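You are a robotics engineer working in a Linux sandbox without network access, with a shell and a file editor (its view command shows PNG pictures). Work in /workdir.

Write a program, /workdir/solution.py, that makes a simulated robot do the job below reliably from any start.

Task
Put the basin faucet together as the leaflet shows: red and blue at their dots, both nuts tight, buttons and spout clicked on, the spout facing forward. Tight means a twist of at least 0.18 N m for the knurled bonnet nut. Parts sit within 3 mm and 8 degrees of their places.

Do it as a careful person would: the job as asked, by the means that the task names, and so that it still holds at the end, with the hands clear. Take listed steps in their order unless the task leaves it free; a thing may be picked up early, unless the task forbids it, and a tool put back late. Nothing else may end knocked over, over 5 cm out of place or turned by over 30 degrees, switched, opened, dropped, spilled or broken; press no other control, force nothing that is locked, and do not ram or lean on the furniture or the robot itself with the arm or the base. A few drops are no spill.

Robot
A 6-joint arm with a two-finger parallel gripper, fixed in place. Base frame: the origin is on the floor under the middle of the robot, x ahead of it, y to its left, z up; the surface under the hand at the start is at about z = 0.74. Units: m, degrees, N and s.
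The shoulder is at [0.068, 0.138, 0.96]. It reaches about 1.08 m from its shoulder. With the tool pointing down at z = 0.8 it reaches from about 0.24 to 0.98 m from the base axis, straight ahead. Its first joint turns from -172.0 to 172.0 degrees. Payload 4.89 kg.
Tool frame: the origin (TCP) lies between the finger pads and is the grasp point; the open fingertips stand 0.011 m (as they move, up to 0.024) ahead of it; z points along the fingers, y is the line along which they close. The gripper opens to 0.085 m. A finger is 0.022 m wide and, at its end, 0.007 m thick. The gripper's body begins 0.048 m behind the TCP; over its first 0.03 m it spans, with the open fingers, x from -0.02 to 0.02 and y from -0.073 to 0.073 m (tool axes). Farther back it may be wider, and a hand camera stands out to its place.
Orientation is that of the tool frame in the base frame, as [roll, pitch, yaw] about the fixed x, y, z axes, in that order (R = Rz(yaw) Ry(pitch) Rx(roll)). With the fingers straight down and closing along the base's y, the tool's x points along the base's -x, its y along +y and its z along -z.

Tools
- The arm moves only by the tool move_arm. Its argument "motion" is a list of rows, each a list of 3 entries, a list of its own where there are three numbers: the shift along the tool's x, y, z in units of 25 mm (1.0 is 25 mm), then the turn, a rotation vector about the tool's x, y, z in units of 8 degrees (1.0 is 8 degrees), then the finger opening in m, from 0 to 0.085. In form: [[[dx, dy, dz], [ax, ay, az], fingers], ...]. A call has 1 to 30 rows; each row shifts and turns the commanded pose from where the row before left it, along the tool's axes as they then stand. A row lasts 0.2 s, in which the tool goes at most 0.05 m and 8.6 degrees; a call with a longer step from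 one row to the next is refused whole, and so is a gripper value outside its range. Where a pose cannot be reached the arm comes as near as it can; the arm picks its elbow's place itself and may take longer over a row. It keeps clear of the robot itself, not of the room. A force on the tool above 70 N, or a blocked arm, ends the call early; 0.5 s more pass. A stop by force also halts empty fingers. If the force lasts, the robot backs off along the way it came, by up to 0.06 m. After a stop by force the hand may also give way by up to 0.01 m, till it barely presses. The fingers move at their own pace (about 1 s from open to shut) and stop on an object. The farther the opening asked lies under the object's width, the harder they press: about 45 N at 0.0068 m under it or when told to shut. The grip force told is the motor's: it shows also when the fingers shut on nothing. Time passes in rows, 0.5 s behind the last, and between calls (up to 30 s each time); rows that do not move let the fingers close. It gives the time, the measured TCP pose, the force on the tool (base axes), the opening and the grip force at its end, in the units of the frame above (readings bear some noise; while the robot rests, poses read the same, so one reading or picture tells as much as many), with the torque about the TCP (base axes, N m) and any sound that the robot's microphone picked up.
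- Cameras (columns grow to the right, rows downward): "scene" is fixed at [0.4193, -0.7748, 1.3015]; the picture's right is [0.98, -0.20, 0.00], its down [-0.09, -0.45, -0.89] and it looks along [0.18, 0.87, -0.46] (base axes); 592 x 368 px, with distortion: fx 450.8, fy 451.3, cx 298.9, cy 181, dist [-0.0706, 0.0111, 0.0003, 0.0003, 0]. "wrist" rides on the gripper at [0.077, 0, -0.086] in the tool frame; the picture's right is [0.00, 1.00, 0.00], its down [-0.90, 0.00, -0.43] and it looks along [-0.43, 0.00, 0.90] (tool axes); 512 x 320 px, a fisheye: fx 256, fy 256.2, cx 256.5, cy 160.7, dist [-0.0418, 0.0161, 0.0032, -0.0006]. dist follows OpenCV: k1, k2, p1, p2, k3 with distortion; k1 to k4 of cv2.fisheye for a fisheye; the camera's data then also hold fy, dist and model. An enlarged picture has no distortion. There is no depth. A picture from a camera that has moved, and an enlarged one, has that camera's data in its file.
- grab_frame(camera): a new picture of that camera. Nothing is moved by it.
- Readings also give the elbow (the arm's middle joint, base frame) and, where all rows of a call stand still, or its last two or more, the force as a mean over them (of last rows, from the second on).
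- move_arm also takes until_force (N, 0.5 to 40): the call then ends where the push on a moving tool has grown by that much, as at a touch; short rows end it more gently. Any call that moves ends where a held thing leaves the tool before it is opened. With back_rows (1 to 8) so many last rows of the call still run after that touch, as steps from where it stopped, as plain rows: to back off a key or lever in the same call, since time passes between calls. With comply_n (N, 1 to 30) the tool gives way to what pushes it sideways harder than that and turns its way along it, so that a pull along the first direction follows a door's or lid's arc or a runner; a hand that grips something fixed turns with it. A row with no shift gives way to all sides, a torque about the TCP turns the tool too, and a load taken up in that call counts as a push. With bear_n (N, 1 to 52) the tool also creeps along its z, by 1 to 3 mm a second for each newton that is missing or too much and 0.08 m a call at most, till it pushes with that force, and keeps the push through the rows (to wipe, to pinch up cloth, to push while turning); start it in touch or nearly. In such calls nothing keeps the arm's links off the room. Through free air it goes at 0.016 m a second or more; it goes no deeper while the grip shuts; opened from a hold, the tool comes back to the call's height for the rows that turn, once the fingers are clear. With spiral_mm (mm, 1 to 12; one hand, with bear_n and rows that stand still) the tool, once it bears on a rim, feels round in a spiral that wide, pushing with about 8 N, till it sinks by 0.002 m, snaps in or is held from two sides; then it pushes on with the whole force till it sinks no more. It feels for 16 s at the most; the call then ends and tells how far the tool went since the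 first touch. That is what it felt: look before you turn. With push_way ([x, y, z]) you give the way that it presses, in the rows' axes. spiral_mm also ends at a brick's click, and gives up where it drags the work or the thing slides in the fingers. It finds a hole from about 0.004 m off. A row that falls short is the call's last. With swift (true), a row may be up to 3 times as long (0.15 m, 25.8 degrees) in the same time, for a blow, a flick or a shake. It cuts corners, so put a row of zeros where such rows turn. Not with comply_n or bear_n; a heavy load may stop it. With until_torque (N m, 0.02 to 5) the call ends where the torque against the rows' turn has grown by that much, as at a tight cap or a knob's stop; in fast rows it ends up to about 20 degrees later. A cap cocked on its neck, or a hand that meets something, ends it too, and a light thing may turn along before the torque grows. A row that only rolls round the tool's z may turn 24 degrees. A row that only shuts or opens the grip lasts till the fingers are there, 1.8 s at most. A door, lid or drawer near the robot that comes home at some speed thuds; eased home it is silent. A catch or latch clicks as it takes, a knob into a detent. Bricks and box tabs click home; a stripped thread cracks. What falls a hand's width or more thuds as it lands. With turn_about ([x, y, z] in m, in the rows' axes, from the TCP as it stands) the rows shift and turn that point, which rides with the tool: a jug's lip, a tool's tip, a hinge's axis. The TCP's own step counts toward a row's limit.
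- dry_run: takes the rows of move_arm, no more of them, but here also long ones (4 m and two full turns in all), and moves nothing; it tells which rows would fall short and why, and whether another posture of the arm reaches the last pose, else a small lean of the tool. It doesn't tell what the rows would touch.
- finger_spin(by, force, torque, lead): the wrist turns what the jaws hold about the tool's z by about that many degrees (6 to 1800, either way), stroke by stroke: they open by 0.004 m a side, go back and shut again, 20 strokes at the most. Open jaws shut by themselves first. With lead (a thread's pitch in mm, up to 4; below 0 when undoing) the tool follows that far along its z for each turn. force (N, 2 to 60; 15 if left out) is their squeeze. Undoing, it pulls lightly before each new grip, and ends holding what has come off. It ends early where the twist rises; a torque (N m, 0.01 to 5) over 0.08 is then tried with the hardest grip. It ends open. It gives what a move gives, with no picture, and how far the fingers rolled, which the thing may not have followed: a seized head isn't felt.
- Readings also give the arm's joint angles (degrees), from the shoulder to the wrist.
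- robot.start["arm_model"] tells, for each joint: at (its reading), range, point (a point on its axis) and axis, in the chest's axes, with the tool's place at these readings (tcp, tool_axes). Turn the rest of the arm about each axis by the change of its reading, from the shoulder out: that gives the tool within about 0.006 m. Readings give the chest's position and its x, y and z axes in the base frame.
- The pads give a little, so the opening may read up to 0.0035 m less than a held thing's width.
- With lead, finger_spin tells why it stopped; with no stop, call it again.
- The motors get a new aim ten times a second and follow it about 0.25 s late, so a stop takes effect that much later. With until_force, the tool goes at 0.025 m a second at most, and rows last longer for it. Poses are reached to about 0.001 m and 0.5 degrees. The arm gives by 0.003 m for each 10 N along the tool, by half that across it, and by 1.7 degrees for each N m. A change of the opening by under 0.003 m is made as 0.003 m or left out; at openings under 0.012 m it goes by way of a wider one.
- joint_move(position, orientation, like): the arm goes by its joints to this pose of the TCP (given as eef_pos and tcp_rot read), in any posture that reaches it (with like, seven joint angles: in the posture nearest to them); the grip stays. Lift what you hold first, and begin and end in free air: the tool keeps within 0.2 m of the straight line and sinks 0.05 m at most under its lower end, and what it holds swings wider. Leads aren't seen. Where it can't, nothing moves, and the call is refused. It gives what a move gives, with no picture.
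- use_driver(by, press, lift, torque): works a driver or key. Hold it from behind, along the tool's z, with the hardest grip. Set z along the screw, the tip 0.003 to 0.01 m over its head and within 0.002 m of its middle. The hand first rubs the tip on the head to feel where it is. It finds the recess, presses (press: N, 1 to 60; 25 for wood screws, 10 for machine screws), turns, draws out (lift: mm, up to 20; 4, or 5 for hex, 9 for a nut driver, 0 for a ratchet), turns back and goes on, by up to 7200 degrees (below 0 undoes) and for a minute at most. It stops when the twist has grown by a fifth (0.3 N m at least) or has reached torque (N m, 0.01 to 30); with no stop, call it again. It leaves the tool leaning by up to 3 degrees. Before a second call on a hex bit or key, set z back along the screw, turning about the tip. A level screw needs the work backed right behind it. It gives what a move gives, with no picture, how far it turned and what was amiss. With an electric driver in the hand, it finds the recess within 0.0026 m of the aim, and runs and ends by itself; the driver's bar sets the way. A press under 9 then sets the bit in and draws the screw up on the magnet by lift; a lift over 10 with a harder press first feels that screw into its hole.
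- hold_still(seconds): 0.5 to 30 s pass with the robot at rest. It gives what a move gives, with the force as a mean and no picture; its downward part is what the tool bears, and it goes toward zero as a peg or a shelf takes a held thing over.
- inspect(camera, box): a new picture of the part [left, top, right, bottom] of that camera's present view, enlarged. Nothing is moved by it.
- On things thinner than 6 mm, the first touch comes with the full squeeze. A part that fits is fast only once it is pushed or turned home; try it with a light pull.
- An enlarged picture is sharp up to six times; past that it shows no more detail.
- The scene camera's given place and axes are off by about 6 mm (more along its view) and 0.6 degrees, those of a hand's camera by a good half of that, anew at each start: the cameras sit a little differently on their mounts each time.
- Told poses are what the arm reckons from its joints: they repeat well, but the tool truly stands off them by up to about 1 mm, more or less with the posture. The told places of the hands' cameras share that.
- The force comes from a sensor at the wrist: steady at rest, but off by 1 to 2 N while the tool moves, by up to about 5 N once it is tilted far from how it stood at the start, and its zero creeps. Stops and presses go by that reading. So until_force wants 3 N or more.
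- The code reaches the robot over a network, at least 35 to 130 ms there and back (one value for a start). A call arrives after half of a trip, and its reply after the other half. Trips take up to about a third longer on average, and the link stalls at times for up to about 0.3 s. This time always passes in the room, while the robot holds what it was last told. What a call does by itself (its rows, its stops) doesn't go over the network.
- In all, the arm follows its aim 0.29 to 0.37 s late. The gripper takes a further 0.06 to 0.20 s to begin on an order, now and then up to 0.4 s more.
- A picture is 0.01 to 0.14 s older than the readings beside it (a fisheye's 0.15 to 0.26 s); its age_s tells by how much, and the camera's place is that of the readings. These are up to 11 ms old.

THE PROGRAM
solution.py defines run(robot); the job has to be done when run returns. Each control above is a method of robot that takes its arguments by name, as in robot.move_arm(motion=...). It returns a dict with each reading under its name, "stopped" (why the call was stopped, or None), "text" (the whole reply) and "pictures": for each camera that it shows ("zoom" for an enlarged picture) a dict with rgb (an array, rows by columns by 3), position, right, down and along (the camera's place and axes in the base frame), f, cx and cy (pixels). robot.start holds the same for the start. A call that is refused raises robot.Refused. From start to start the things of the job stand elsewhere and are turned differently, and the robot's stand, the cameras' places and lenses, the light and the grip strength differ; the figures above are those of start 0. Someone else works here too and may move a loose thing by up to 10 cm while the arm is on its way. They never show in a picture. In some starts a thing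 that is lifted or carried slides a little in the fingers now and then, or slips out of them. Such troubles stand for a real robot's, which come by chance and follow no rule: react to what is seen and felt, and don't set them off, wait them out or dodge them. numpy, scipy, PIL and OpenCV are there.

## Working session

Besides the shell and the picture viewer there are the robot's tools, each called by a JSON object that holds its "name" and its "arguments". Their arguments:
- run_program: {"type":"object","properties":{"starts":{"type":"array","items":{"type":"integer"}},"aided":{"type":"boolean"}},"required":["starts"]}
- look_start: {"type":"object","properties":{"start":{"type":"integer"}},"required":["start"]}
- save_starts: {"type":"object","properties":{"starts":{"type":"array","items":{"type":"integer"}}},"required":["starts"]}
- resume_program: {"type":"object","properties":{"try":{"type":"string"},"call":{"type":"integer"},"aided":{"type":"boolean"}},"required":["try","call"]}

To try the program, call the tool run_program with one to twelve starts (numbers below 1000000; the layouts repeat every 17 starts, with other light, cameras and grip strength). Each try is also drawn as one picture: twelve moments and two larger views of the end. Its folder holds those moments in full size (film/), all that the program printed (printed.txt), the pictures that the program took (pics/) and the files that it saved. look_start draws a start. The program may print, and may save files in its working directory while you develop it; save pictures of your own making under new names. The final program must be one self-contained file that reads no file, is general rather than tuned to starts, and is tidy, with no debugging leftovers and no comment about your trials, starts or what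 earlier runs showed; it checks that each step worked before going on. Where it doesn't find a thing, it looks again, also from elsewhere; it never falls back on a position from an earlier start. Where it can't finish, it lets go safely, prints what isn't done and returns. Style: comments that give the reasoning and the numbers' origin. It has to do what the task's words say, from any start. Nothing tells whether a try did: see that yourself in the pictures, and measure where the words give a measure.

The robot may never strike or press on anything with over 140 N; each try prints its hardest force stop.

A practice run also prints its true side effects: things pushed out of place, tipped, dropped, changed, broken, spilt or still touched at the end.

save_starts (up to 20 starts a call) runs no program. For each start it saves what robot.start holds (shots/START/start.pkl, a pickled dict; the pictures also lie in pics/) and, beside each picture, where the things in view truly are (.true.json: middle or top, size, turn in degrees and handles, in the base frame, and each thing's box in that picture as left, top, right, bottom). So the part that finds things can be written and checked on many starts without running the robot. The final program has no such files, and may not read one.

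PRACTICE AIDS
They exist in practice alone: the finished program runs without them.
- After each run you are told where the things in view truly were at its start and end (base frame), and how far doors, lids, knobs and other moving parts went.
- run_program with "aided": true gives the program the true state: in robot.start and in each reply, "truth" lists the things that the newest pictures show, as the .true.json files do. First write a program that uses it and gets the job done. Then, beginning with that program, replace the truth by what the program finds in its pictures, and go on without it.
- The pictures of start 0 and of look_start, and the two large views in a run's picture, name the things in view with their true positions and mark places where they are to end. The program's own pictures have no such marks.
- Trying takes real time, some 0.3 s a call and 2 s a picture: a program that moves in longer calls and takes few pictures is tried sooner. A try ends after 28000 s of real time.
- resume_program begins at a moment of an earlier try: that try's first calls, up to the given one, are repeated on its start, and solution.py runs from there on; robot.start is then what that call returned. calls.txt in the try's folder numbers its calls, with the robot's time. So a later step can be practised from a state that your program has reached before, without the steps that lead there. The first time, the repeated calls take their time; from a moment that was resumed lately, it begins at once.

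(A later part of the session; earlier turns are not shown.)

```bash
cd /workdir; cat src/a_geometry.py src/b_things.py
```

```text
"""Assemble the basin faucet of the leaflet with one arm and its hand camera.

Every thing is modelled by a few cylinders and boxes. The models are fitted to
pictures to find the things, to see how a part lies in the fingers and to check
that it sits; the same models keep the hand clear of what it must not touch.

Poses are 4 x 4 matrices in the robot's base frame, in metres. The sizes of the
things are in millimetres, measured in enlarged pictures and with the gripper.
"""
import functools
import itertools
from collections import namedtuple

import cv2
import numpy as np
from scipy.spatial import cKDTree
from scipy.spatial.transform import Rotation

MM = 0.001
TABLE = 0.74  # height of the work surface, as the task gives it
X, Y, Z = np.eye(3)


class Setback(Exception):
    """A step went wrong in a way that a fresh look and another try may mend."""


# ---------------------------------------------------------------- geometry

def unit(v):
    return v / (np.linalg.norm(v, axis=-1, keepdims=True) + 1e-12)


def pose(rotation=np.eye(3), position=(0, 0, 0)):
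    matrix = np.eye(4)
    matrix[:3, :3], matrix[:3, 3] = rotation, position
    return matrix


def shift(vector):
    return pose(position=vector)


def twist(motion):
    """The pose for six numbers: a shift, then a rotation vector in radians."""
    return pose(cv2.Rodrigues(np.array(motion[3:], float))[0], motion[:3])


def turn(axis, degrees):
    return twist(np.r_[0, 0, 0, axis * np.radians(degrees)])


def untwist(matrix):
    return np.r_[matrix[:3, 3], Rotation.from_matrix(matrix[:3, :3]).as_rotvec()]


def inverse(matrix):
    return pose(matrix[:3, :3].T, -matrix[:3, :3].T @ matrix[:3, 3])


def carry(matrix, points):
    return points @ matrix[:3, :3].T + matrix[:3, 3]


def angle(a, b):
    return np.degrees(np.arccos(np.clip(unit(a) @ unit(b), -1, 1)))


def heading(vector):
    return np.degrees(np.arctan2(vector[1], vector[0]))


def axes_along(z):
    """Right-handed axes whose third is z."""
    x = unit(np.cross(Y if abs(z[1]) < 0.9 else X, z))
    return np.column_stack([x, np.cross(z, x), z])


def spaced(low, high, step):
    """Evenly spread values at most step apart that keep off both ends."""
    count = max(1, int(np.ceil((high - low) / step)))
    return low + (np.arange(count) + 0.5) * (high - low) / count


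def circle(radius, step):
    """Unit vectors round the z axis, about step apart on a circle of that radius."""
    turns = spaced(0, 2 * np.pi, min(step / radius, np.pi / 4))
    return np.column_stack([np.cos(turns), np.sin(turns), 0 * turns])


# ------------------------------------------------------------------ solids

# What a pixel may show, as bits. Chrome counts as grey where it mirrors the
# ceiling or the walls; elsewhere it takes on the colour of the table.
GREEN, GREY, WOOD, BRASS, RED, BLUE, BLACK = (1 << bit for bit in range(7))

# radii is None for a box, else the radius at the lower and the upper end; rims
# tells which ends show an edge; bore is the radius of a hole along the axis.
Solid = namedtuple("Solid", "frame half paint radii rims bore")


def bar(start, end, radius, paint, taper=0, rims=(0, 1), bore=0):
    """A cylinder, or with taper a cone that widens by so much, between two points."""
    start, end = np.array(start) * MM, np.array(end) * MM
    frame = pose(axes_along(unit(end - start)), (start + end) / 2)
    radii = np.array([radius, radius + taper]) * MM
    half = [radii.mean(), radii.mean(), np.linalg.norm(end - start) / 2]
    return Solid(frame, half, paint, radii, rims, bore * MM)


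def drum(radius, low, high, paint, at=(0, 0), **details):
    return bar((*at, low), (*at, high), radius, paint, **details)


def box(xs, ys, zs, paint, rims=(0, 1)):
    low, high = np.sort([xs, ys, zs]).T * MM
    return Solid(shift((low + high) / 2), (high - low) / 2, paint, None, rims, 0)


def creases(solid, step):
    """Yield points on a solid's sharp edges, and the edges' directions there."""
    for end in solid.rims:
        height = Z * solid.half[2] * (2 * end - 1)
        if solid.radii is not None:
            for radius in filter(None, (solid.radii[end], solid.bore)):
                out = circle(radius, step)
                yield out * radius + height, np.cross(Z, out)
            continue
        for axis, side in itertools.product((0, 1), (-1, 1)):
            way, out = np.eye(3)[axis], np.eye(3)[1 - axis] * side
            along = spaced(-solid.half[axis], solid.half[axis], step)[:, None]
            yield along * way + out * solid.half + height, 0 * along + way
    if solid.radii is None and len(solid.rims) == 2:
        along = spaced(-solid.half[2], solid.half[2], step)[:, None]
        for corner in itertools.product((-1, 1), (-1, 1), (0,)):
            yield along * Z + solid.half * corner, 0 * along + Z


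def skin(solid, step=3 * MM):
    """Points all over a solid's surface."""
    ticks = [np.linspace(-h, h, int(2 * h / step) + 2) for h in solid.half]
    grid = np.stack(np.meshgrid(*ticks), -1).reshape(-1, 3)
    grid = grid[np.isclose(abs(grid), solid.half).any(1)]
    if solid.radii is not None:
        radius = np.interp(grid[:, 2], ticks[2][[0, -1]], solid.radii)
        reach = np.hypot(grid[:, 0], grid[:, 1]) + 1e-9
        side = np.isclose(abs(grid[:, :2]), solid.half[0]).any(1)
        grid[:, :2] *= np.where(side | (reach > radius), radius / reach, 1)[:, None]
    return carry(solid.frame, grid)


class Shape:
    """A union of solids in its own frame; grain is the spacing of its samples."""

    def __init__(self, solids, grain=1.5):
        self.solids, self.grain = solids, grain * MM
        self.axes = np.array([s.frame[:3, :3] for s in solids])
        self.centres = np.array([s.frame[:3, 3] for s in solids])
        self.half = np.array([s.half for s in solids])
        self.round = np.array([s.radii is not None for s in solids])
        self.paint = np.array([s.paint for s in solids])
        self.bore = np.array([s.bore for s in solids])
        signs = np.array(list(itertools.product((-1, 1), repeat=3)))
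        self.corners = np.vstack([carry(s.frame, signs * s.half) for s in solids])
        self.middle = (self.corners.min(0) + self.corners.max(0)) / 2
        self.radius = np.linalg.norm(self.corners - self.middle, axis=1).max()

    def skin(self):
        return np.vstack([skin(s) for s in self.solids])

    def creases(self):
        return [(carry(s.frame, points), ways @ s.frame[:3, :3].T)
                for s in self.solids for points, ways in creases(s, self.grain)]

    def edges(self, eye):
        """Points and directions of the creases and of the outline as seen from eye."""
        found = list(self.creases)
        for solid in self.solids:
            if solid.radii is None:
                continue
            x, y, z = carry(inverse(solid.frame), eye)
            slope = np.diff(solid.radii)[0] / (2 * solid.half[2])
            # The outline of a cone is where its tangent plane holds the eye.
            cosine = (solid.half[0] + slope * z) / np.hypot(x, y)
            if abs(cosine) >= 1:
                continue
            along = spaced(-solid.half[2], solid.half[2], self.grain)[:, None]
            for side in np.arctan2(y, x) + np.arccos(cosine) * np.array([-1, 1]):
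                out = np.array([np.cos(side), np.sin(side), 0])
                way = Z + slope * out
                found.append((carry(solid.frame, out * solid.half[0] + along * way),
                              0 * along + solid.frame[:3, :3] @ unit(way)))
        return found

    def distance(self, points):
        """How far each point lies outside the shape (inside: below zero)."""
        local = abs((points - self.centres[:, None]) @ self.axes)
        flat = local[self.round]
        flat[..., 0], flat[..., 1] = np.hypot(flat[..., 0], flat[..., 1]), 0
        local[self.round] = flat
        over = local - self.half[:, None]
        outside = np.linalg.norm(np.maximum(over, 0), axis=-1)
        return (outside + np.minimum(over.max(-1), 0)).min(0)

    def cast(self, eye, rays, grow=0.0):
        """How far each ray goes till it meets the grown shape (inf: never), and which solid."""
        start = (eye - self.centres[:, None]) @ self.axes
        way = rays @ self.axes + 1e-12
        half = np.maximum(self.half[:, None] + grow, 1e-5)
        middle, spread = -start / way, half / abs(way)
        # For a cylinder one circle takes the place of the two pairs of side planes.
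        o, d = start[self.round, :, :2], way[self.round, :, :2]
        speed = (d * d).sum(-1, keepdims=True)
        nearest = -(o * d).sum(-1, keepdims=True) / speed
        room = half[self.round, :, :1] ** 2 - ((o + nearest * d) ** 2).sum(-1, keepdims=True)
        middle[self.round, :, :2] = nearest
        spread[self.round, :, :2] = np.sign(room) * np.sqrt(abs(room) / speed)
        enter, leave = (middle - spread).max(-1), (middle + spread).min(-1)
        depth = np.where((enter < leave) & (enter > 0), enter, np.inf)
        return depth.min(0), depth.argmin(0)

    def surface(self, points, solid):
        """The normals at points on these solids, and whether each lies in a bore."""
        local = np.einsum("ni,nij->nj", points - self.centres[solid], self.axes[solid])
        face = (abs(local) - self.half[solid]).argmax(1)
        reach = np.hypot(local[:, 0], local[:, 1])
        normals = np.eye(3)[face] * np.sign(local)
        side = self.round[solid] & (reach > self.half[solid, 0] - 1e-6)
        normals[side] = unit(local[side] * [1, 1, 0])
        return np.einsum("nij,nj->ni", self.axes[solid], normals), reach < self.bore[solid]


class Body(namedtuple("Body", "shape pose")):
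    """A shape at a place."""

    def at(self, place):
        return Body(self.shape, place)

    def middle(self):
        return carry(self.pose, self.shape.middle)

    def skin(self):
        return carry(self.pose, self.shape.skin)

    def distance(self, points):
        return self.shape.distance(carry(inverse(self.pose), points))

    def cast(self, eye, rays, grow=0.0):
        return self.shape.cast(carry(inverse(self.pose), eye), rays @ self.pose[:3, :3], grow)


def first_hit(bodies, eye, rays, grow):
    """How far each ray goes till it meets one of the bodies."""
    depth = np.full(len(rays), np.inf)
    for body in bodies:
        aside = np.linalg.norm(np.cross(body.middle() - eye, rays), axis=1)
        near = aside < body.shape.radius + grow
        if near.any():
            depth[near] = np.minimum(depth[near], body.cast(eye, rays[near], grow)[0])
    return depth


# -------------------------------------------------------------- the things
# Each part has its origin in the middle of its foot and z along its axis.

def bevelled(radius, low, high, bevel, paint, rims=(0, 1), **top):
    """A cylinder whose upper edge is cut off at 45 degrees."""
    return [drum(radius, low, high - bevel, paint, at=top.get("at", (0, 0)), rims=rims),
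            drum(radius, high - bevel, high, paint, taper=-bevel, rims=(1,), **top)]


def cartridge(colour):
    return Shape([drum(9.9, 0, 4.3, 0, rims=(0,)), drum(9.9, 4.3, 16.2, colour),
                  drum(9.9, 16.2, 20.7, BRASS, rims=(1,)), *bevelled(7, 20.7, 37.1, 1.3, BRASS),
                  box((-4.4, 4.4), (-4.4, 4.4), (37.1, 52.3), BRASS), *bevelled(2.9, 52.3, 60, 1.5, BRASS)],
                 grain=1)


def handle():
    """A square hub with a square hole and four arms that end in knobs."""
    solids = [box((-10.3, 10.3), (-10.3, 10.3), (0, 15.4), GREY)._replace(bore=5.5 * MM),
              box((-5, 5), (-5, 5), (14, 15.4), 0, rims=(1,))]
    for way in (X, Y, -X, -Y):
        a, b, c, d, e = (reach * way + 8 * Z for reach in (10, 20.3, 23, 25.5, 28.4))
        solids += [bar(a, b, 3.6, GREY, rims=()), bar(b, c, 3.4, GREY, taper=2.1, rims=()),
                   bar(c, d, 5.5, GREY), bar(d, e, 5.5, GREY, taper=-3, rims=(1,))]
    return Shape(solids, grain=1)


def spout():
    """A tube that rises from its socket, runs 100 mm along x and turns down to the nozzle."""
    quarter = np.linspace(0, np.pi / 2, 5)
    line = ([(0, 0, 29.5)] + [(25 - 25 * np.cos(a), 0, 68 + 25 * np.sin(a)) for a in quarter]
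            + [(86 + 14 * np.sin(a), 0, 79 + 14 * np.cos(a)) for a in quarter] + [(100, 0, 61)])
    return Shape([drum(15, 0, 26, GREY, bore=11), drum(15, 26, 29.5, GREY, taper=-4, rims=()),
                  drum(12.3, 48, 61, GREY, at=(100, 0))]
                 + [bar(a, b, 11.3, GREY, rims=()) for a, b in zip(line, line[1:])], grain=2)


# The base has x from the left socket to the right one and its front at -y.
SOCKETS = ((-100, 0), (100, 0))
DOTS = ((-100, -38), (100, -38))
POST, GUIDE = (0, -6), (0, 27)


def base():
    solids = [box((-150, 150), (-44.5, 44.5), (0, 20), WOOD, rims=()),
              box((-128, 128), (-30, 36), (20, 30), GREY, rims=()),
              box((-172, 172), (-11, 11), (0, 6), 0, rims=()),
              drum(16, 30, 34, 0, at=POST, rims=()), *bevelled(9, 34, 60, 2, BRASS, at=POST, rims=(1,)),
              drum(6.7, 30, 53.6, 0, at=GUIDE, rims=(1,))]
    for socket, dot in zip(SOCKETS, DOTS):
        solids += [*bevelled(14.3, 30, 54.4, 0.9, BRASS, at=socket, rims=(), bore=12),
                   drum(4.6, 20, 21, RED | BLUE, at=dot, rims=(1,))]
    return Shape(solids, grain=1)


BASE = base()
HOLDER = (-83.5, 0)  # where the lift rod stands on the spout rest
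REST = Shape([box((-94.6, 94.6), (-29.8, 29.8), (0, 11.5), WOOD),
              box((27.8, 57), (-21.8, 21.8), (11.5, 55.2), WOOD, rims=(1,)),
              drum(8.1, 11.5, 32, GREY, at=HOLDER, rims=(1,)), drum(9.1, 11.5, 29.5, GREY, at=(-55.5, 0), rims=(1,))],
             grain=3)
CARTRIDGE = {colour: cartridge(colour) for colour in (RED, BLUE)}
BUTTON = {colour: Shape(bevelled(9, 0, 10.8, 2.1, colour), grain=1) for colour in (RED, BLUE)}
NUT = Shape([drum(17.7, 0, 15.4, BRASS, bore=7.6)])
COVER = Shape(bevelled(21.9, 0, 40.2, 2, GREY, bore=7.7))
HANDLE = handle()
SEAL = Shape([drum(15.5, 0, 8, BLACK, bore=9.5)], grain=1)
SPOUT = spout()
ROD = Shape([drum(2.3, 0, 67, GREY, rims=(0,)), *bevelled(6.9, 67, 81.3, 2.2, GREY)], grain=1)


def fingertip(width):
    """How far the fingertips stand ahead of the TCP; they swing on links 57 mm long."""
    return 0.011 + 0.94 * (np.sqrt(0.0571 ** 2 - (width / 2 - 0.0049) ** 2) - 0.043)


@functools.lru_cache
def gripper(width):
    """The gripper in the tool frame. The last three solids are palm, camera and wrist."""
    half, tip = width / 2 / MM, fingertip(width) / MM
    solids = []
    for side in (-1, 1):
        solids += [box((-11, 11), (side * half, side * (half + 7.5)), (tip - 37, tip), 0),
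                   box((-14, 14), (side * half, side * (half + 22)), (tip - 50, tip - 36), 0)]
    span = max(half + 31, 64)
    return Shape(solids + [box((-20, 20), (-span, span), (-100, tip - 50), 0), drum(42, -150, -70, 0),
                           box((30, 105), (-22, 22), (-135, -72), 0), drum(45, -290, -150, 0)])
```

```bash
cd /workdir; cat src/c_vision.py src/d_search.py
```

```text
# ------------------------------------------------------------------ vision

# Where each paint lies in the plane of log(red / green) and log(blue / green),
# counted from the table's own colour so that the light's cast drops out. Light
# and shade stretch each paint from a point to a line.
PAINT_LINES = {GREEN: ((-0.15, 0.02), (0.02, 0)), GREY: ((0.02, 0.21), (0.25, 0.02)),
               WOOD: ((0.38, -0.1), (0.56, -0.4)), BRASS: ((0.22, -0.45), (0.5, -1.4)),
               RED: ((0.95, 0), (1.5, 0)), BLUE: ((-0.2, 0.45), (-0.6, 0.66))}


def tones(rgb, blur):
    """Log brightness and the two log colour ratios of each pixel."""
    logs = np.log(cv2.GaussianBlur(rgb.astype(np.float32), (0, 0), blur) + 4)
    return np.dstack([logs.mean(2), logs[..., 0] - logs[..., 1], logs[..., 2] - logs[..., 1]])


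def table_colour(pictures):
    """The colour ratios of the table: the most common among the greenish pixels."""
    ratios = np.vstack([tones(p["rgb"], 1)[::4, ::4, 1:].reshape(-1, 2) for p in pictures])
    ratios = ratios[(ratios < -0.04).all(1)]
    colour = np.median(ratios, 0)
    for _ in range(4):
        colour = ratios[np.linalg.norm(ratios - colour, axis=1) < 0.06].mean(0)
    return colour


class Lens:
    """What the pictures of the hand camera share: its error of mounting and its colour cast."""

    def __init__(self, green):
        self.mount, self.green = np.eye(4), green


class View:
    """An enlarged picture, which is a plain pinhole picture, with the hand that shows in it."""

    def __init__(self, picture, lens, tool, width):
        axes = np.column_stack([picture[key] for key in ("right", "down", "along")])
        self.told = pose(Rotation.from_matrix(axes).as_matrix(), picture["position"])
        self.lens, self.f, self.centre = lens, picture["f"], np.array([picture["cx"], picture["cy"]])
        self.size = np.array(picture["rgb"].shape[1::-1])
        self.hand = Body(Shape(gripper(width).solids[:-2]), tool)
        # Chrome often differs from the table in colour alone, so colour counts double.
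        self.tones = tones(picture["rgb"], 0.8) * np.float32([1, 2, 2])
        smooth = tones(picture["rgb"], 1.1)
        ratios, gaps = smooth[..., 1:] - np.float32(lens.green), []
        for a, b in np.float32(list(PAINT_LINES.values())):
            share = np.clip((ratios - a) @ (b - a) / ((b - a) @ (b - a)), 0, 1)
            gaps.append(np.linalg.norm(ratios - a - share[..., None] * (b - a), axis=2))
        self.paint = np.uint8(list(PAINT_LINES))[np.argmin(gaps, 0)]
        # Black rubber is about a third as bright as the table; shadows on it stay green.
        green = self.paint == GREEN
        level = np.median(smooth[green, 0] if green.any() else smooth[..., 0])
        self.paint[(self.paint == GREY) & (smooth[..., 0] < level - 0.6)] |= BLACK
        coarse = np.stack(np.meshgrid(*(spaced(0, size, 6) for size in self.size)), -1)
        depth = self.hand.cast(self.eye, self.rays(coarse.reshape(-1, 2)), 1.5 * MM)[0]
        hidden = np.uint8(np.isfinite(depth)).reshape(coarse.shape[:2])
        self.paint[cv2.resize(hidden, self.size, interpolation=cv2.INTER_NEAREST) > 0] = 0

    @property
    def pose(self):
        return self.told @ self.lens.mount

    @property
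    def eye(self):
        return self.pose[:3, 3]

    def pixels(self, points):
        local = carry(inverse(self.pose), points)
        return self.centre + self.f * local[..., :2] / np.maximum(local[..., 2:], 1e-3)

    def rays(self, pixels):
        return unit(np.c_[(pixels - self.centre) / self.f, np.ones(len(pixels))]) @ self.pose[:3, :3].T

    def within(self, pixels):
        return ((pixels >= 1) & (pixels <= self.size - 2)).all(-1)

    def shows(self, points, others):
        """Which points lie in the picture, clear of the hand and of the other bodies."""
        rays = points - self.eye
        depth = first_hit([self.hand, *others], self.eye, unit(rays), 1 * MM)
        return self.within(self.pixels(points)) & (depth > np.linalg.norm(rays, axis=1) - 2 * MM)

    def paint_at(self, points):
        """The paint bits that the picture shows at these points; 0 outside it or behind the hand."""
        pixels = self.pixels(points)
        column, row = np.moveaxis(np.clip(pixels + 0.5, 0, self.size - 1).astype(int), -1, 0)
        return self.paint[row, column] * self.within(pixels)


def paint_template(view, body, others):
    """Points on a body and on the table round it, with the paints that they should show."""
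    eye, middle, shape = view.eye, body.middle(), body.shape
    step = max(shape.grain, shape.radius / 40)
    ticks = spaced(-shape.radius - 4 * step, shape.radius + 4 * step, step)
    grid = np.stack(np.meshgrid(ticks, ticks, [0]), -1).reshape(-1, 3)
    rays = unit(middle + grid @ axes_along(unit(middle - eye)).T - eye)
    depth, solid = body.cast(eye, rays)
    hit = np.isfinite(depth)
    points = eye + rays[hit] * depth[hit, None]
    normals, hollow = shape.surface(carry(inverse(body.pose), points), solid[hit])
    normals = normals @ body.pose[:3, :3].T
    mirrored = rays[hit, 2] - 2 * (rays[hit] * normals).sum(1) * normals[:, 2]
    paints = shape.paint[solid[hit]]
    telling = (paints > 0) & ~hollow & ((paints != GREY) | (mirrored > 0.2)) & view.shows(points, others)
    gap = cv2.distanceTransform(np.uint8(~hit).reshape(len(ticks), -1), cv2.DIST_L2, 3).ravel()
    rim = rays[(gap > 1.5) & (gap < 3.5)]
    rim = eye + rim[np.isinf(first_hit(others, eye, rim, 2 * MM))] * np.linalg.norm(middle - eye)
    return np.vstack([points[telling], rim]), np.r_[paints[telling], np.full(len(rim), GREEN)]


def paint_match(views, body, others, shifts=np.zeros((1, 3))):
    """How well the colours fit the body, from 0 to 1, for each of these shifts of it.

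    Every paint of the body has to fit, however little there is of it, and so has
    the table round it: the result is the geometric mean over them. A paint that
    can't be seen at all counts against the body, unseen table doesn't.
    """
    groups = [GREEN, *sorted(set(body.shape.paint) - {0})]
    good, count = np.ones((len(groups), len(shifts))), np.full((len(groups), len(shifts)), 4.0)
    good[0] = 4
    for view in views:
        points, paints = paint_template(view, body, others)
        for index, paint in enumerate(groups):
            some = points[paints == paint]
            seen = view.paint_at(some[::len(some) // 80 + 1, None] + shifts)
            weight = len(some) / max(1, len(seen))
            count[index] += weight * (seen > 0).sum(0)
            good[index] += weight * (seen & paint > 0).sum(0)
    return np.exp(np.log(good / count).mean(0))


def edge_samples(view, body, others, reach):
    """The body's visible edges and the steps of tone that the picture shows across them.

    Returns the points, the direction across each, and for each a row of offsets
    up to reach with the strength (0 to 1) of a step at that offset.
    """
    eye = view.eye
    found = body.shape.edges(carry(inverse(body.pose), eye))
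    points = carry(body.pose, np.vstack([points for points, _ in found]))
    ways = np.vstack([ways for _, ways in found]) @ body.pose[:3, :3].T
    rays, depth = unit(points - eye), np.linalg.norm(points - eye, axis=1)
    across = np.cross(ways, rays)
    keep = ((np.linalg.norm(across, axis=1) > 0.3) & view.shows(points, others)
            & (body.cast(eye, rays, -0.4 * MM)[0] > depth - 1 * MM))
    points, ways, across = points[keep], ways[keep], unit(across[keep])
    if not keep.any():
        return points, across, np.zeros((0, 1)), np.zeros((0, 1))
    step = max(depth.mean() / view.f, reach / 14)
    offsets = np.arange(-round(reach / step) - 2, round(reach / step) + 3) * step
    # Three rows side by side along the edge: steps that run another way wash out.
    profile = 0
    for along in (-0.7 * MM, 0, 0.7 * MM):
        row = (points + along * ways)[:, None] + offsets[:, None] * across[:, None]
        profile += cv2.remap(view.tones, np.float32(view.pixels(row)), None, cv2.INTER_LINEAR,
                             borderMode=cv2.BORDER_REPLICATE) / 3
    rise = np.linalg.norm(profile[:, 2:] - profile[:, :-2], axis=2)
    left, peak, right = rise[:, :-2], rise[:, 1:-1], rise[:, 2:]
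    summit = (peak > left) & (peak >= right)
    between = summit * (left - right) / np.minimum(2 * (left - 2 * peak + right), -1e-6)
    # A step of 0.08, some four times the grain of a poor picture, counts half.
    return points, across, offsets[2:-2] + between * step, summit * peak ** 2 / (peak ** 2 + 0.08 ** 2)


def edge_match(views, body, others):
    """The share of the body's visible edges that the pictures bear out."""
    support = []
    for view in views:
        _, _, offsets, strength = edge_samples(view, body, others, 1.5 * MM)
        spread = np.hypot(0.3 * MM, 0.7 * np.linalg.norm(body.middle() - view.eye) / view.f)
        support.append((strength * np.exp(-0.5 * (offsets / spread) ** 2)).max(1))
    return np.concatenate(support).sum() / (sum(map(len, support)) + 10)


def freedom(shifts, turns, axes=np.eye(3)):
    """The ways in which a fit may move a body: how far (mm, degrees) along and about these axes."""
    scales = np.r_[np.multiply(shifts, MM), np.radians(turns)]
    return (np.kron(np.eye(2), axes) * scales)[:, scales > 0]


ON_TABLE = freedom((5, 5, 0), (0, 0, 10))
ANY_WAY = freedom((5, 5, 5), (10, 10, 10))


def fit(views, body, others, free, reach, calibrate=False):
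    """Move the body, by about reach at most, till its edges lie on those of the pictures.

    Chrome and threads show many false edges. So each point is drawn to all steps
    near it, the less the farther they are, and that nearness narrows round by round.
    With calibrate the camera's mounting is fitted too; it is off by about 3 mm
    and 0.3 degrees.
    """
    lens = views[0].lens
    mount_free = freedom((3, 3, 3), (0.4, 0.4, 0.4))[:, :6 * calibrate]
    last = np.hypot(0.15 * MM, 0.6 * np.mean([np.linalg.norm(body.middle() - v.eye) / v.f for v in views]))
    total = np.zeros(free.shape[1] + mount_free.shape[1])
    for spreads in np.geomspace(max(reach / 2, last), last, 16).reshape(4, 4):
        middle, rows = body.middle(), []
        for view in views:
            points, across, offsets, strength = edge_samples(view, body, others, 2.5 * spreads[0])
            moved = np.c_[across, np.cross(points - middle, across)] @ free
            local, normal = carry(inverse(view.pose), points), across @ view.pose[:3, :3]
            slopes = np.c_[moved, -np.c_[normal, np.cross(local, normal)] @ mount_free]
            rows.append((slopes, offsets, strength))
        change = 0 * total
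        for spread in spreads:
            # The points' errors are far from independent, so each counts a tenth
            # against the wish to move no farther than free suggests.
            matrix, vector = np.eye(len(total)), -total
            for slopes, offsets, strength in rows:
                pull = strength * np.exp(-0.5 * ((offsets - (slopes @ change)[:, None]) / spread) ** 2)
                pull *= 0.1 / spread ** 2 / (pull.sum(1, keepdims=True) + 0.2)
                matrix += slopes.T * pull.sum(1) @ slopes
                vector = vector + slopes.T @ (pull * offsets).sum(1)
            change = np.linalg.solve(matrix, vector)
        total += change
        own, mount = np.split(change, [free.shape[1]])
        body = body.at(shift(middle) @ twist(free @ own) @ shift(-middle) @ body.pose)
        lens.mount = lens.mount @ twist(mount_free @ mount)
    return body


# ------------------------------------------------------------ finding things

CELL = 4 * MM  # the maps of the table have cells this wide


def square(centre, reach, step=CELL):
    """A level grid of points round a centre, as rows by columns by 3."""
    ticks = np.arange(-round(reach / step), round(reach / step) + 1) * step
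    return centre + np.stack(np.meshgrid(ticks, ticks, [0]), -1)[:, :, 0]


def disc(diameter):
    cells = int(diameter / CELL) | 1
    return cv2.getStructuringElement(cv2.MORPH_ELLIPSE, (cells, cells))


def paint_share(views, points, paint):
    """For each point, the share of the views that show this paint there."""
    seen = np.array([view.paint_at(points) for view in views])
    return np.float32((seen & paint > 0).sum(0) / ((seen > 0).sum(0) + 0.5))


def footprint(bodies, grid, margin):
    """Which cells of a grid lie under the bodies, or within margin of that."""
    mask = np.zeros(grid.shape[:2], np.uint8)
    for body in bodies:
        for solid in body.shape.corners.reshape(-1, 8, 3):
            cells = (carry(body.pose, solid) - grid[0, 0])[:, :2] / CELL
            cv2.fillConvexPoly(mask, cv2.convexHull(np.int32(cells.round())), 1)
    return cv2.dilate(mask, disc(2 * margin)) > 0


def peaks(score, grid, apart, count):
    """The best points of a map that lie so far apart, down to a quarter of the very best."""
    score, found = score.copy(), []
    least = max(score.max() / 4, 0.02)
    while len(found) < count and score.max() > least:
        found.append(grid[np.unravel_index(score.argmax(), score.shape)])
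        score[np.linalg.norm(grid - found[-1], axis=-1) < apart] = 0
    return found


def patches(views, grid, paint, size, allowed, count):
    """Where patches of a paint, about size across, lie on the grid's level."""
    share = paint_share(views, grid, paint) * allowed
    inner, outer = (cv2.GaussianBlur(share, (0, 0), factor * size / CELL) for factor in (0.3, 1))
    return peaks((inner - outer) * allowed, grid, 0.8 * size, count)


def best_views(views, point, count=5):
    """The views that show a point, those that show it largest first."""
    showing = [view for view in views if view.paint_at(point)]
    return sorted(showing, key=lambda view: np.linalg.norm(point - view.eye) / view.f)[:count]


def best_shift(views, body, others, shifts):
    """The body at the shift where the colours fit best, and how well they do."""
    scores = paint_match(views, body, others, shifts)
    # The top is flat where colour can't tell, so take the middle of it.
    top = shifts[scores > 0.99 * scores.max()].mean(0)
    return scores.max(), body.at(shift(top) @ body.pose)


def resting(shape, attitude, point, floor=TABLE):
    """The shape in that attitude with its middle over a point and its lowest spot on the floor."""
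    middle, lowest = carry(attitude, shape.middle), carry(attitude, shape.skin)[:, 2].min()
    return Body(shape, shift([point[0] - middle[0], point[1] - middle[1], floor - lowest]) @ attitude)


def search(views, shape, spots, attitudes, reach, others):
    """Try the attitudes at each spot and up to reach from it; the results, best first."""
    shifts = square(np.zeros(3), reach, max(reach / 10, 1.5 * MM)).reshape(-1, 3)
    found = [best_shift(best_views(views, spot), resting(shape, attitude, spot), others, shifts)
             for spot in spots for attitude in attitudes]
    return sorted(found, key=lambda result: -result[0])


def yaws(span, step):
    return [turn(Z, degrees) for degrees in np.arange(0, span, step)]


def quality(views, body, others):
    """How well the pictures bear a body out, by colours and edges together; 0 to 1."""
    return np.sqrt(paint_match(views, body, others)[0] * edge_match(views, body, others))


def best_fit(views, guesses, others, free, reach):
    """Fit each guess; the quality and the body of the best."""
    fitted = [fit(views, guess, others, free, reach) for guess in guesses]
    return max(((quality(views, body, others), body) for body in fitted), key=lambda result: result[0],
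               default=(0, None))


def grey_streaks(views, points, others):
    """For each point of a lattice, the share of the views that show a narrow grey streak there."""
    grey, seen = np.zeros((2, *points.shape[:3]), np.float32)
    for view in views:
        # Grey areas much wider than the tube are the leaflet, the plate or a cover.
        size = int(0.034 * view.f / np.linalg.norm(points.mean((0, 1, 2)) - view.eye)) | 1
        thin = cv2.morphologyEx(np.uint8(view.paint & GREY > 0), cv2.MORPH_TOPHAT,
                                cv2.getStructuringElement(cv2.MORPH_ELLIPSE, (size, size)))
        # The streak lies on the tube's upper side, some 5 mm over its axis.
        pixels = np.float32(view.pixels(points + 5 * MM * Z)).reshape(-1, points.shape[2], 2)
        grey += cv2.remap(cv2.GaussianBlur(np.float32(thin), (0, 0), size / 10), pixels, None,
                          cv2.INTER_LINEAR).reshape(grey.shape)
        seen += view.paint_at(points) > 0
    volume = grey / np.maximum(seen, max(1, 0.7 * seen.max()))
    for body in others:
        near = np.linalg.norm(points - body.middle(), axis=-1) < body.shape.radius
        volume[near] *= body.distance(points[near]) > 5 * MM
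    return volume


def spout_guesses(views, centre, others, count):
    """Poses of the spout, which may lie any way up, in which its tube runs through grey streaks."""
    points = square(np.r_[centre[:2], TABLE], 0.22) + np.arange(0, 0.14, CELL)[:, None, None, None] * Z
    # A streak that under a third of the views show counts against a pose; the table does so firmly.
    volume = grey_streaks(views, points, others) - 0.3
    volume[:2] = -1
    stretches = [(s.frame, spaced(-s.half[2], s.half[2], 0.012)) for s in SPOUT.solids if s.half[2] > 3 * MM]
    axis = np.vstack([carry(frame, along[:, None] * Z) for frame, along in stretches] + [[0, 0, 0], [0.1, 0, 0.048]])
    ways = np.vstack([0 * along[:, None] + frame[:3, 2] for frame, along in stretches] + [-Z, -Z])
    pivot = np.array([0.055, 0, 0.093])  # the middle of the level run

    def score(rotations, places):
        cells = ((axis - pivot) @ rotations.swapaxes(-1, -2) + places[..., None, :] - points[0, 0, 0]) / CELL
        column, row, level = np.moveaxis(np.clip(cells + 0.5, 0, np.array(volume.shape[::-1]) - 1).astype(int), -1, 0)
        # Upright stretches mirror the table and tell nothing; the two end faces show when they face up.
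        rise = rotations[..., 2, :] @ ways.T
        weights = np.c_[1.05 - rise[:, :-2] ** 2, 2 * np.maximum(rise[:, -2:], 0)]
        afloat = np.maximum(level.min(-1) * CELL - 0.025, 0)
        return (weights * volume[level, row, column]).sum(-1) - 200 * afloat

    # Try many turns about the likeliest points, then let the best of them climb.
    spots = peaks(volume + 0.3, points, 0.012, 60)
    if not spots:
        return []
    random = np.random.default_rng(0)
    turns = Rotation.random(6000, random).as_matrix()
    rotations = np.vstack([turns[np.argsort(-score(turns, spot))[:10]] for spot in spots])
    places = np.repeat(spots, 10, axis=0)
    scores = score(rotations, places)
    for size in np.geomspace(1, 0.15, 200):
        nudges = random.normal(0, size, (len(places), 6))
        tried = Rotation.from_rotvec(0.15 * nudges[:, :3]).as_matrix() @ rotations, places + 5 * MM * nudges[:, 3:]
        new = score(*tried)
        better = new > scores
        rotations[better], places[better], scores[better] = tried[0][better], tried[1][better], new[better]
    guesses = []
    for index in np.argsort(-scores):
        place = pose(rotations[index], places[index]) @ shift(-pivot)
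        if len(guesses) < count and all(abs(carry(place, axis) - carry(g.pose, axis)).max() > 0.012 for g in guesses):
            guesses.append(Body(SPOUT, place))
    return guesses
```

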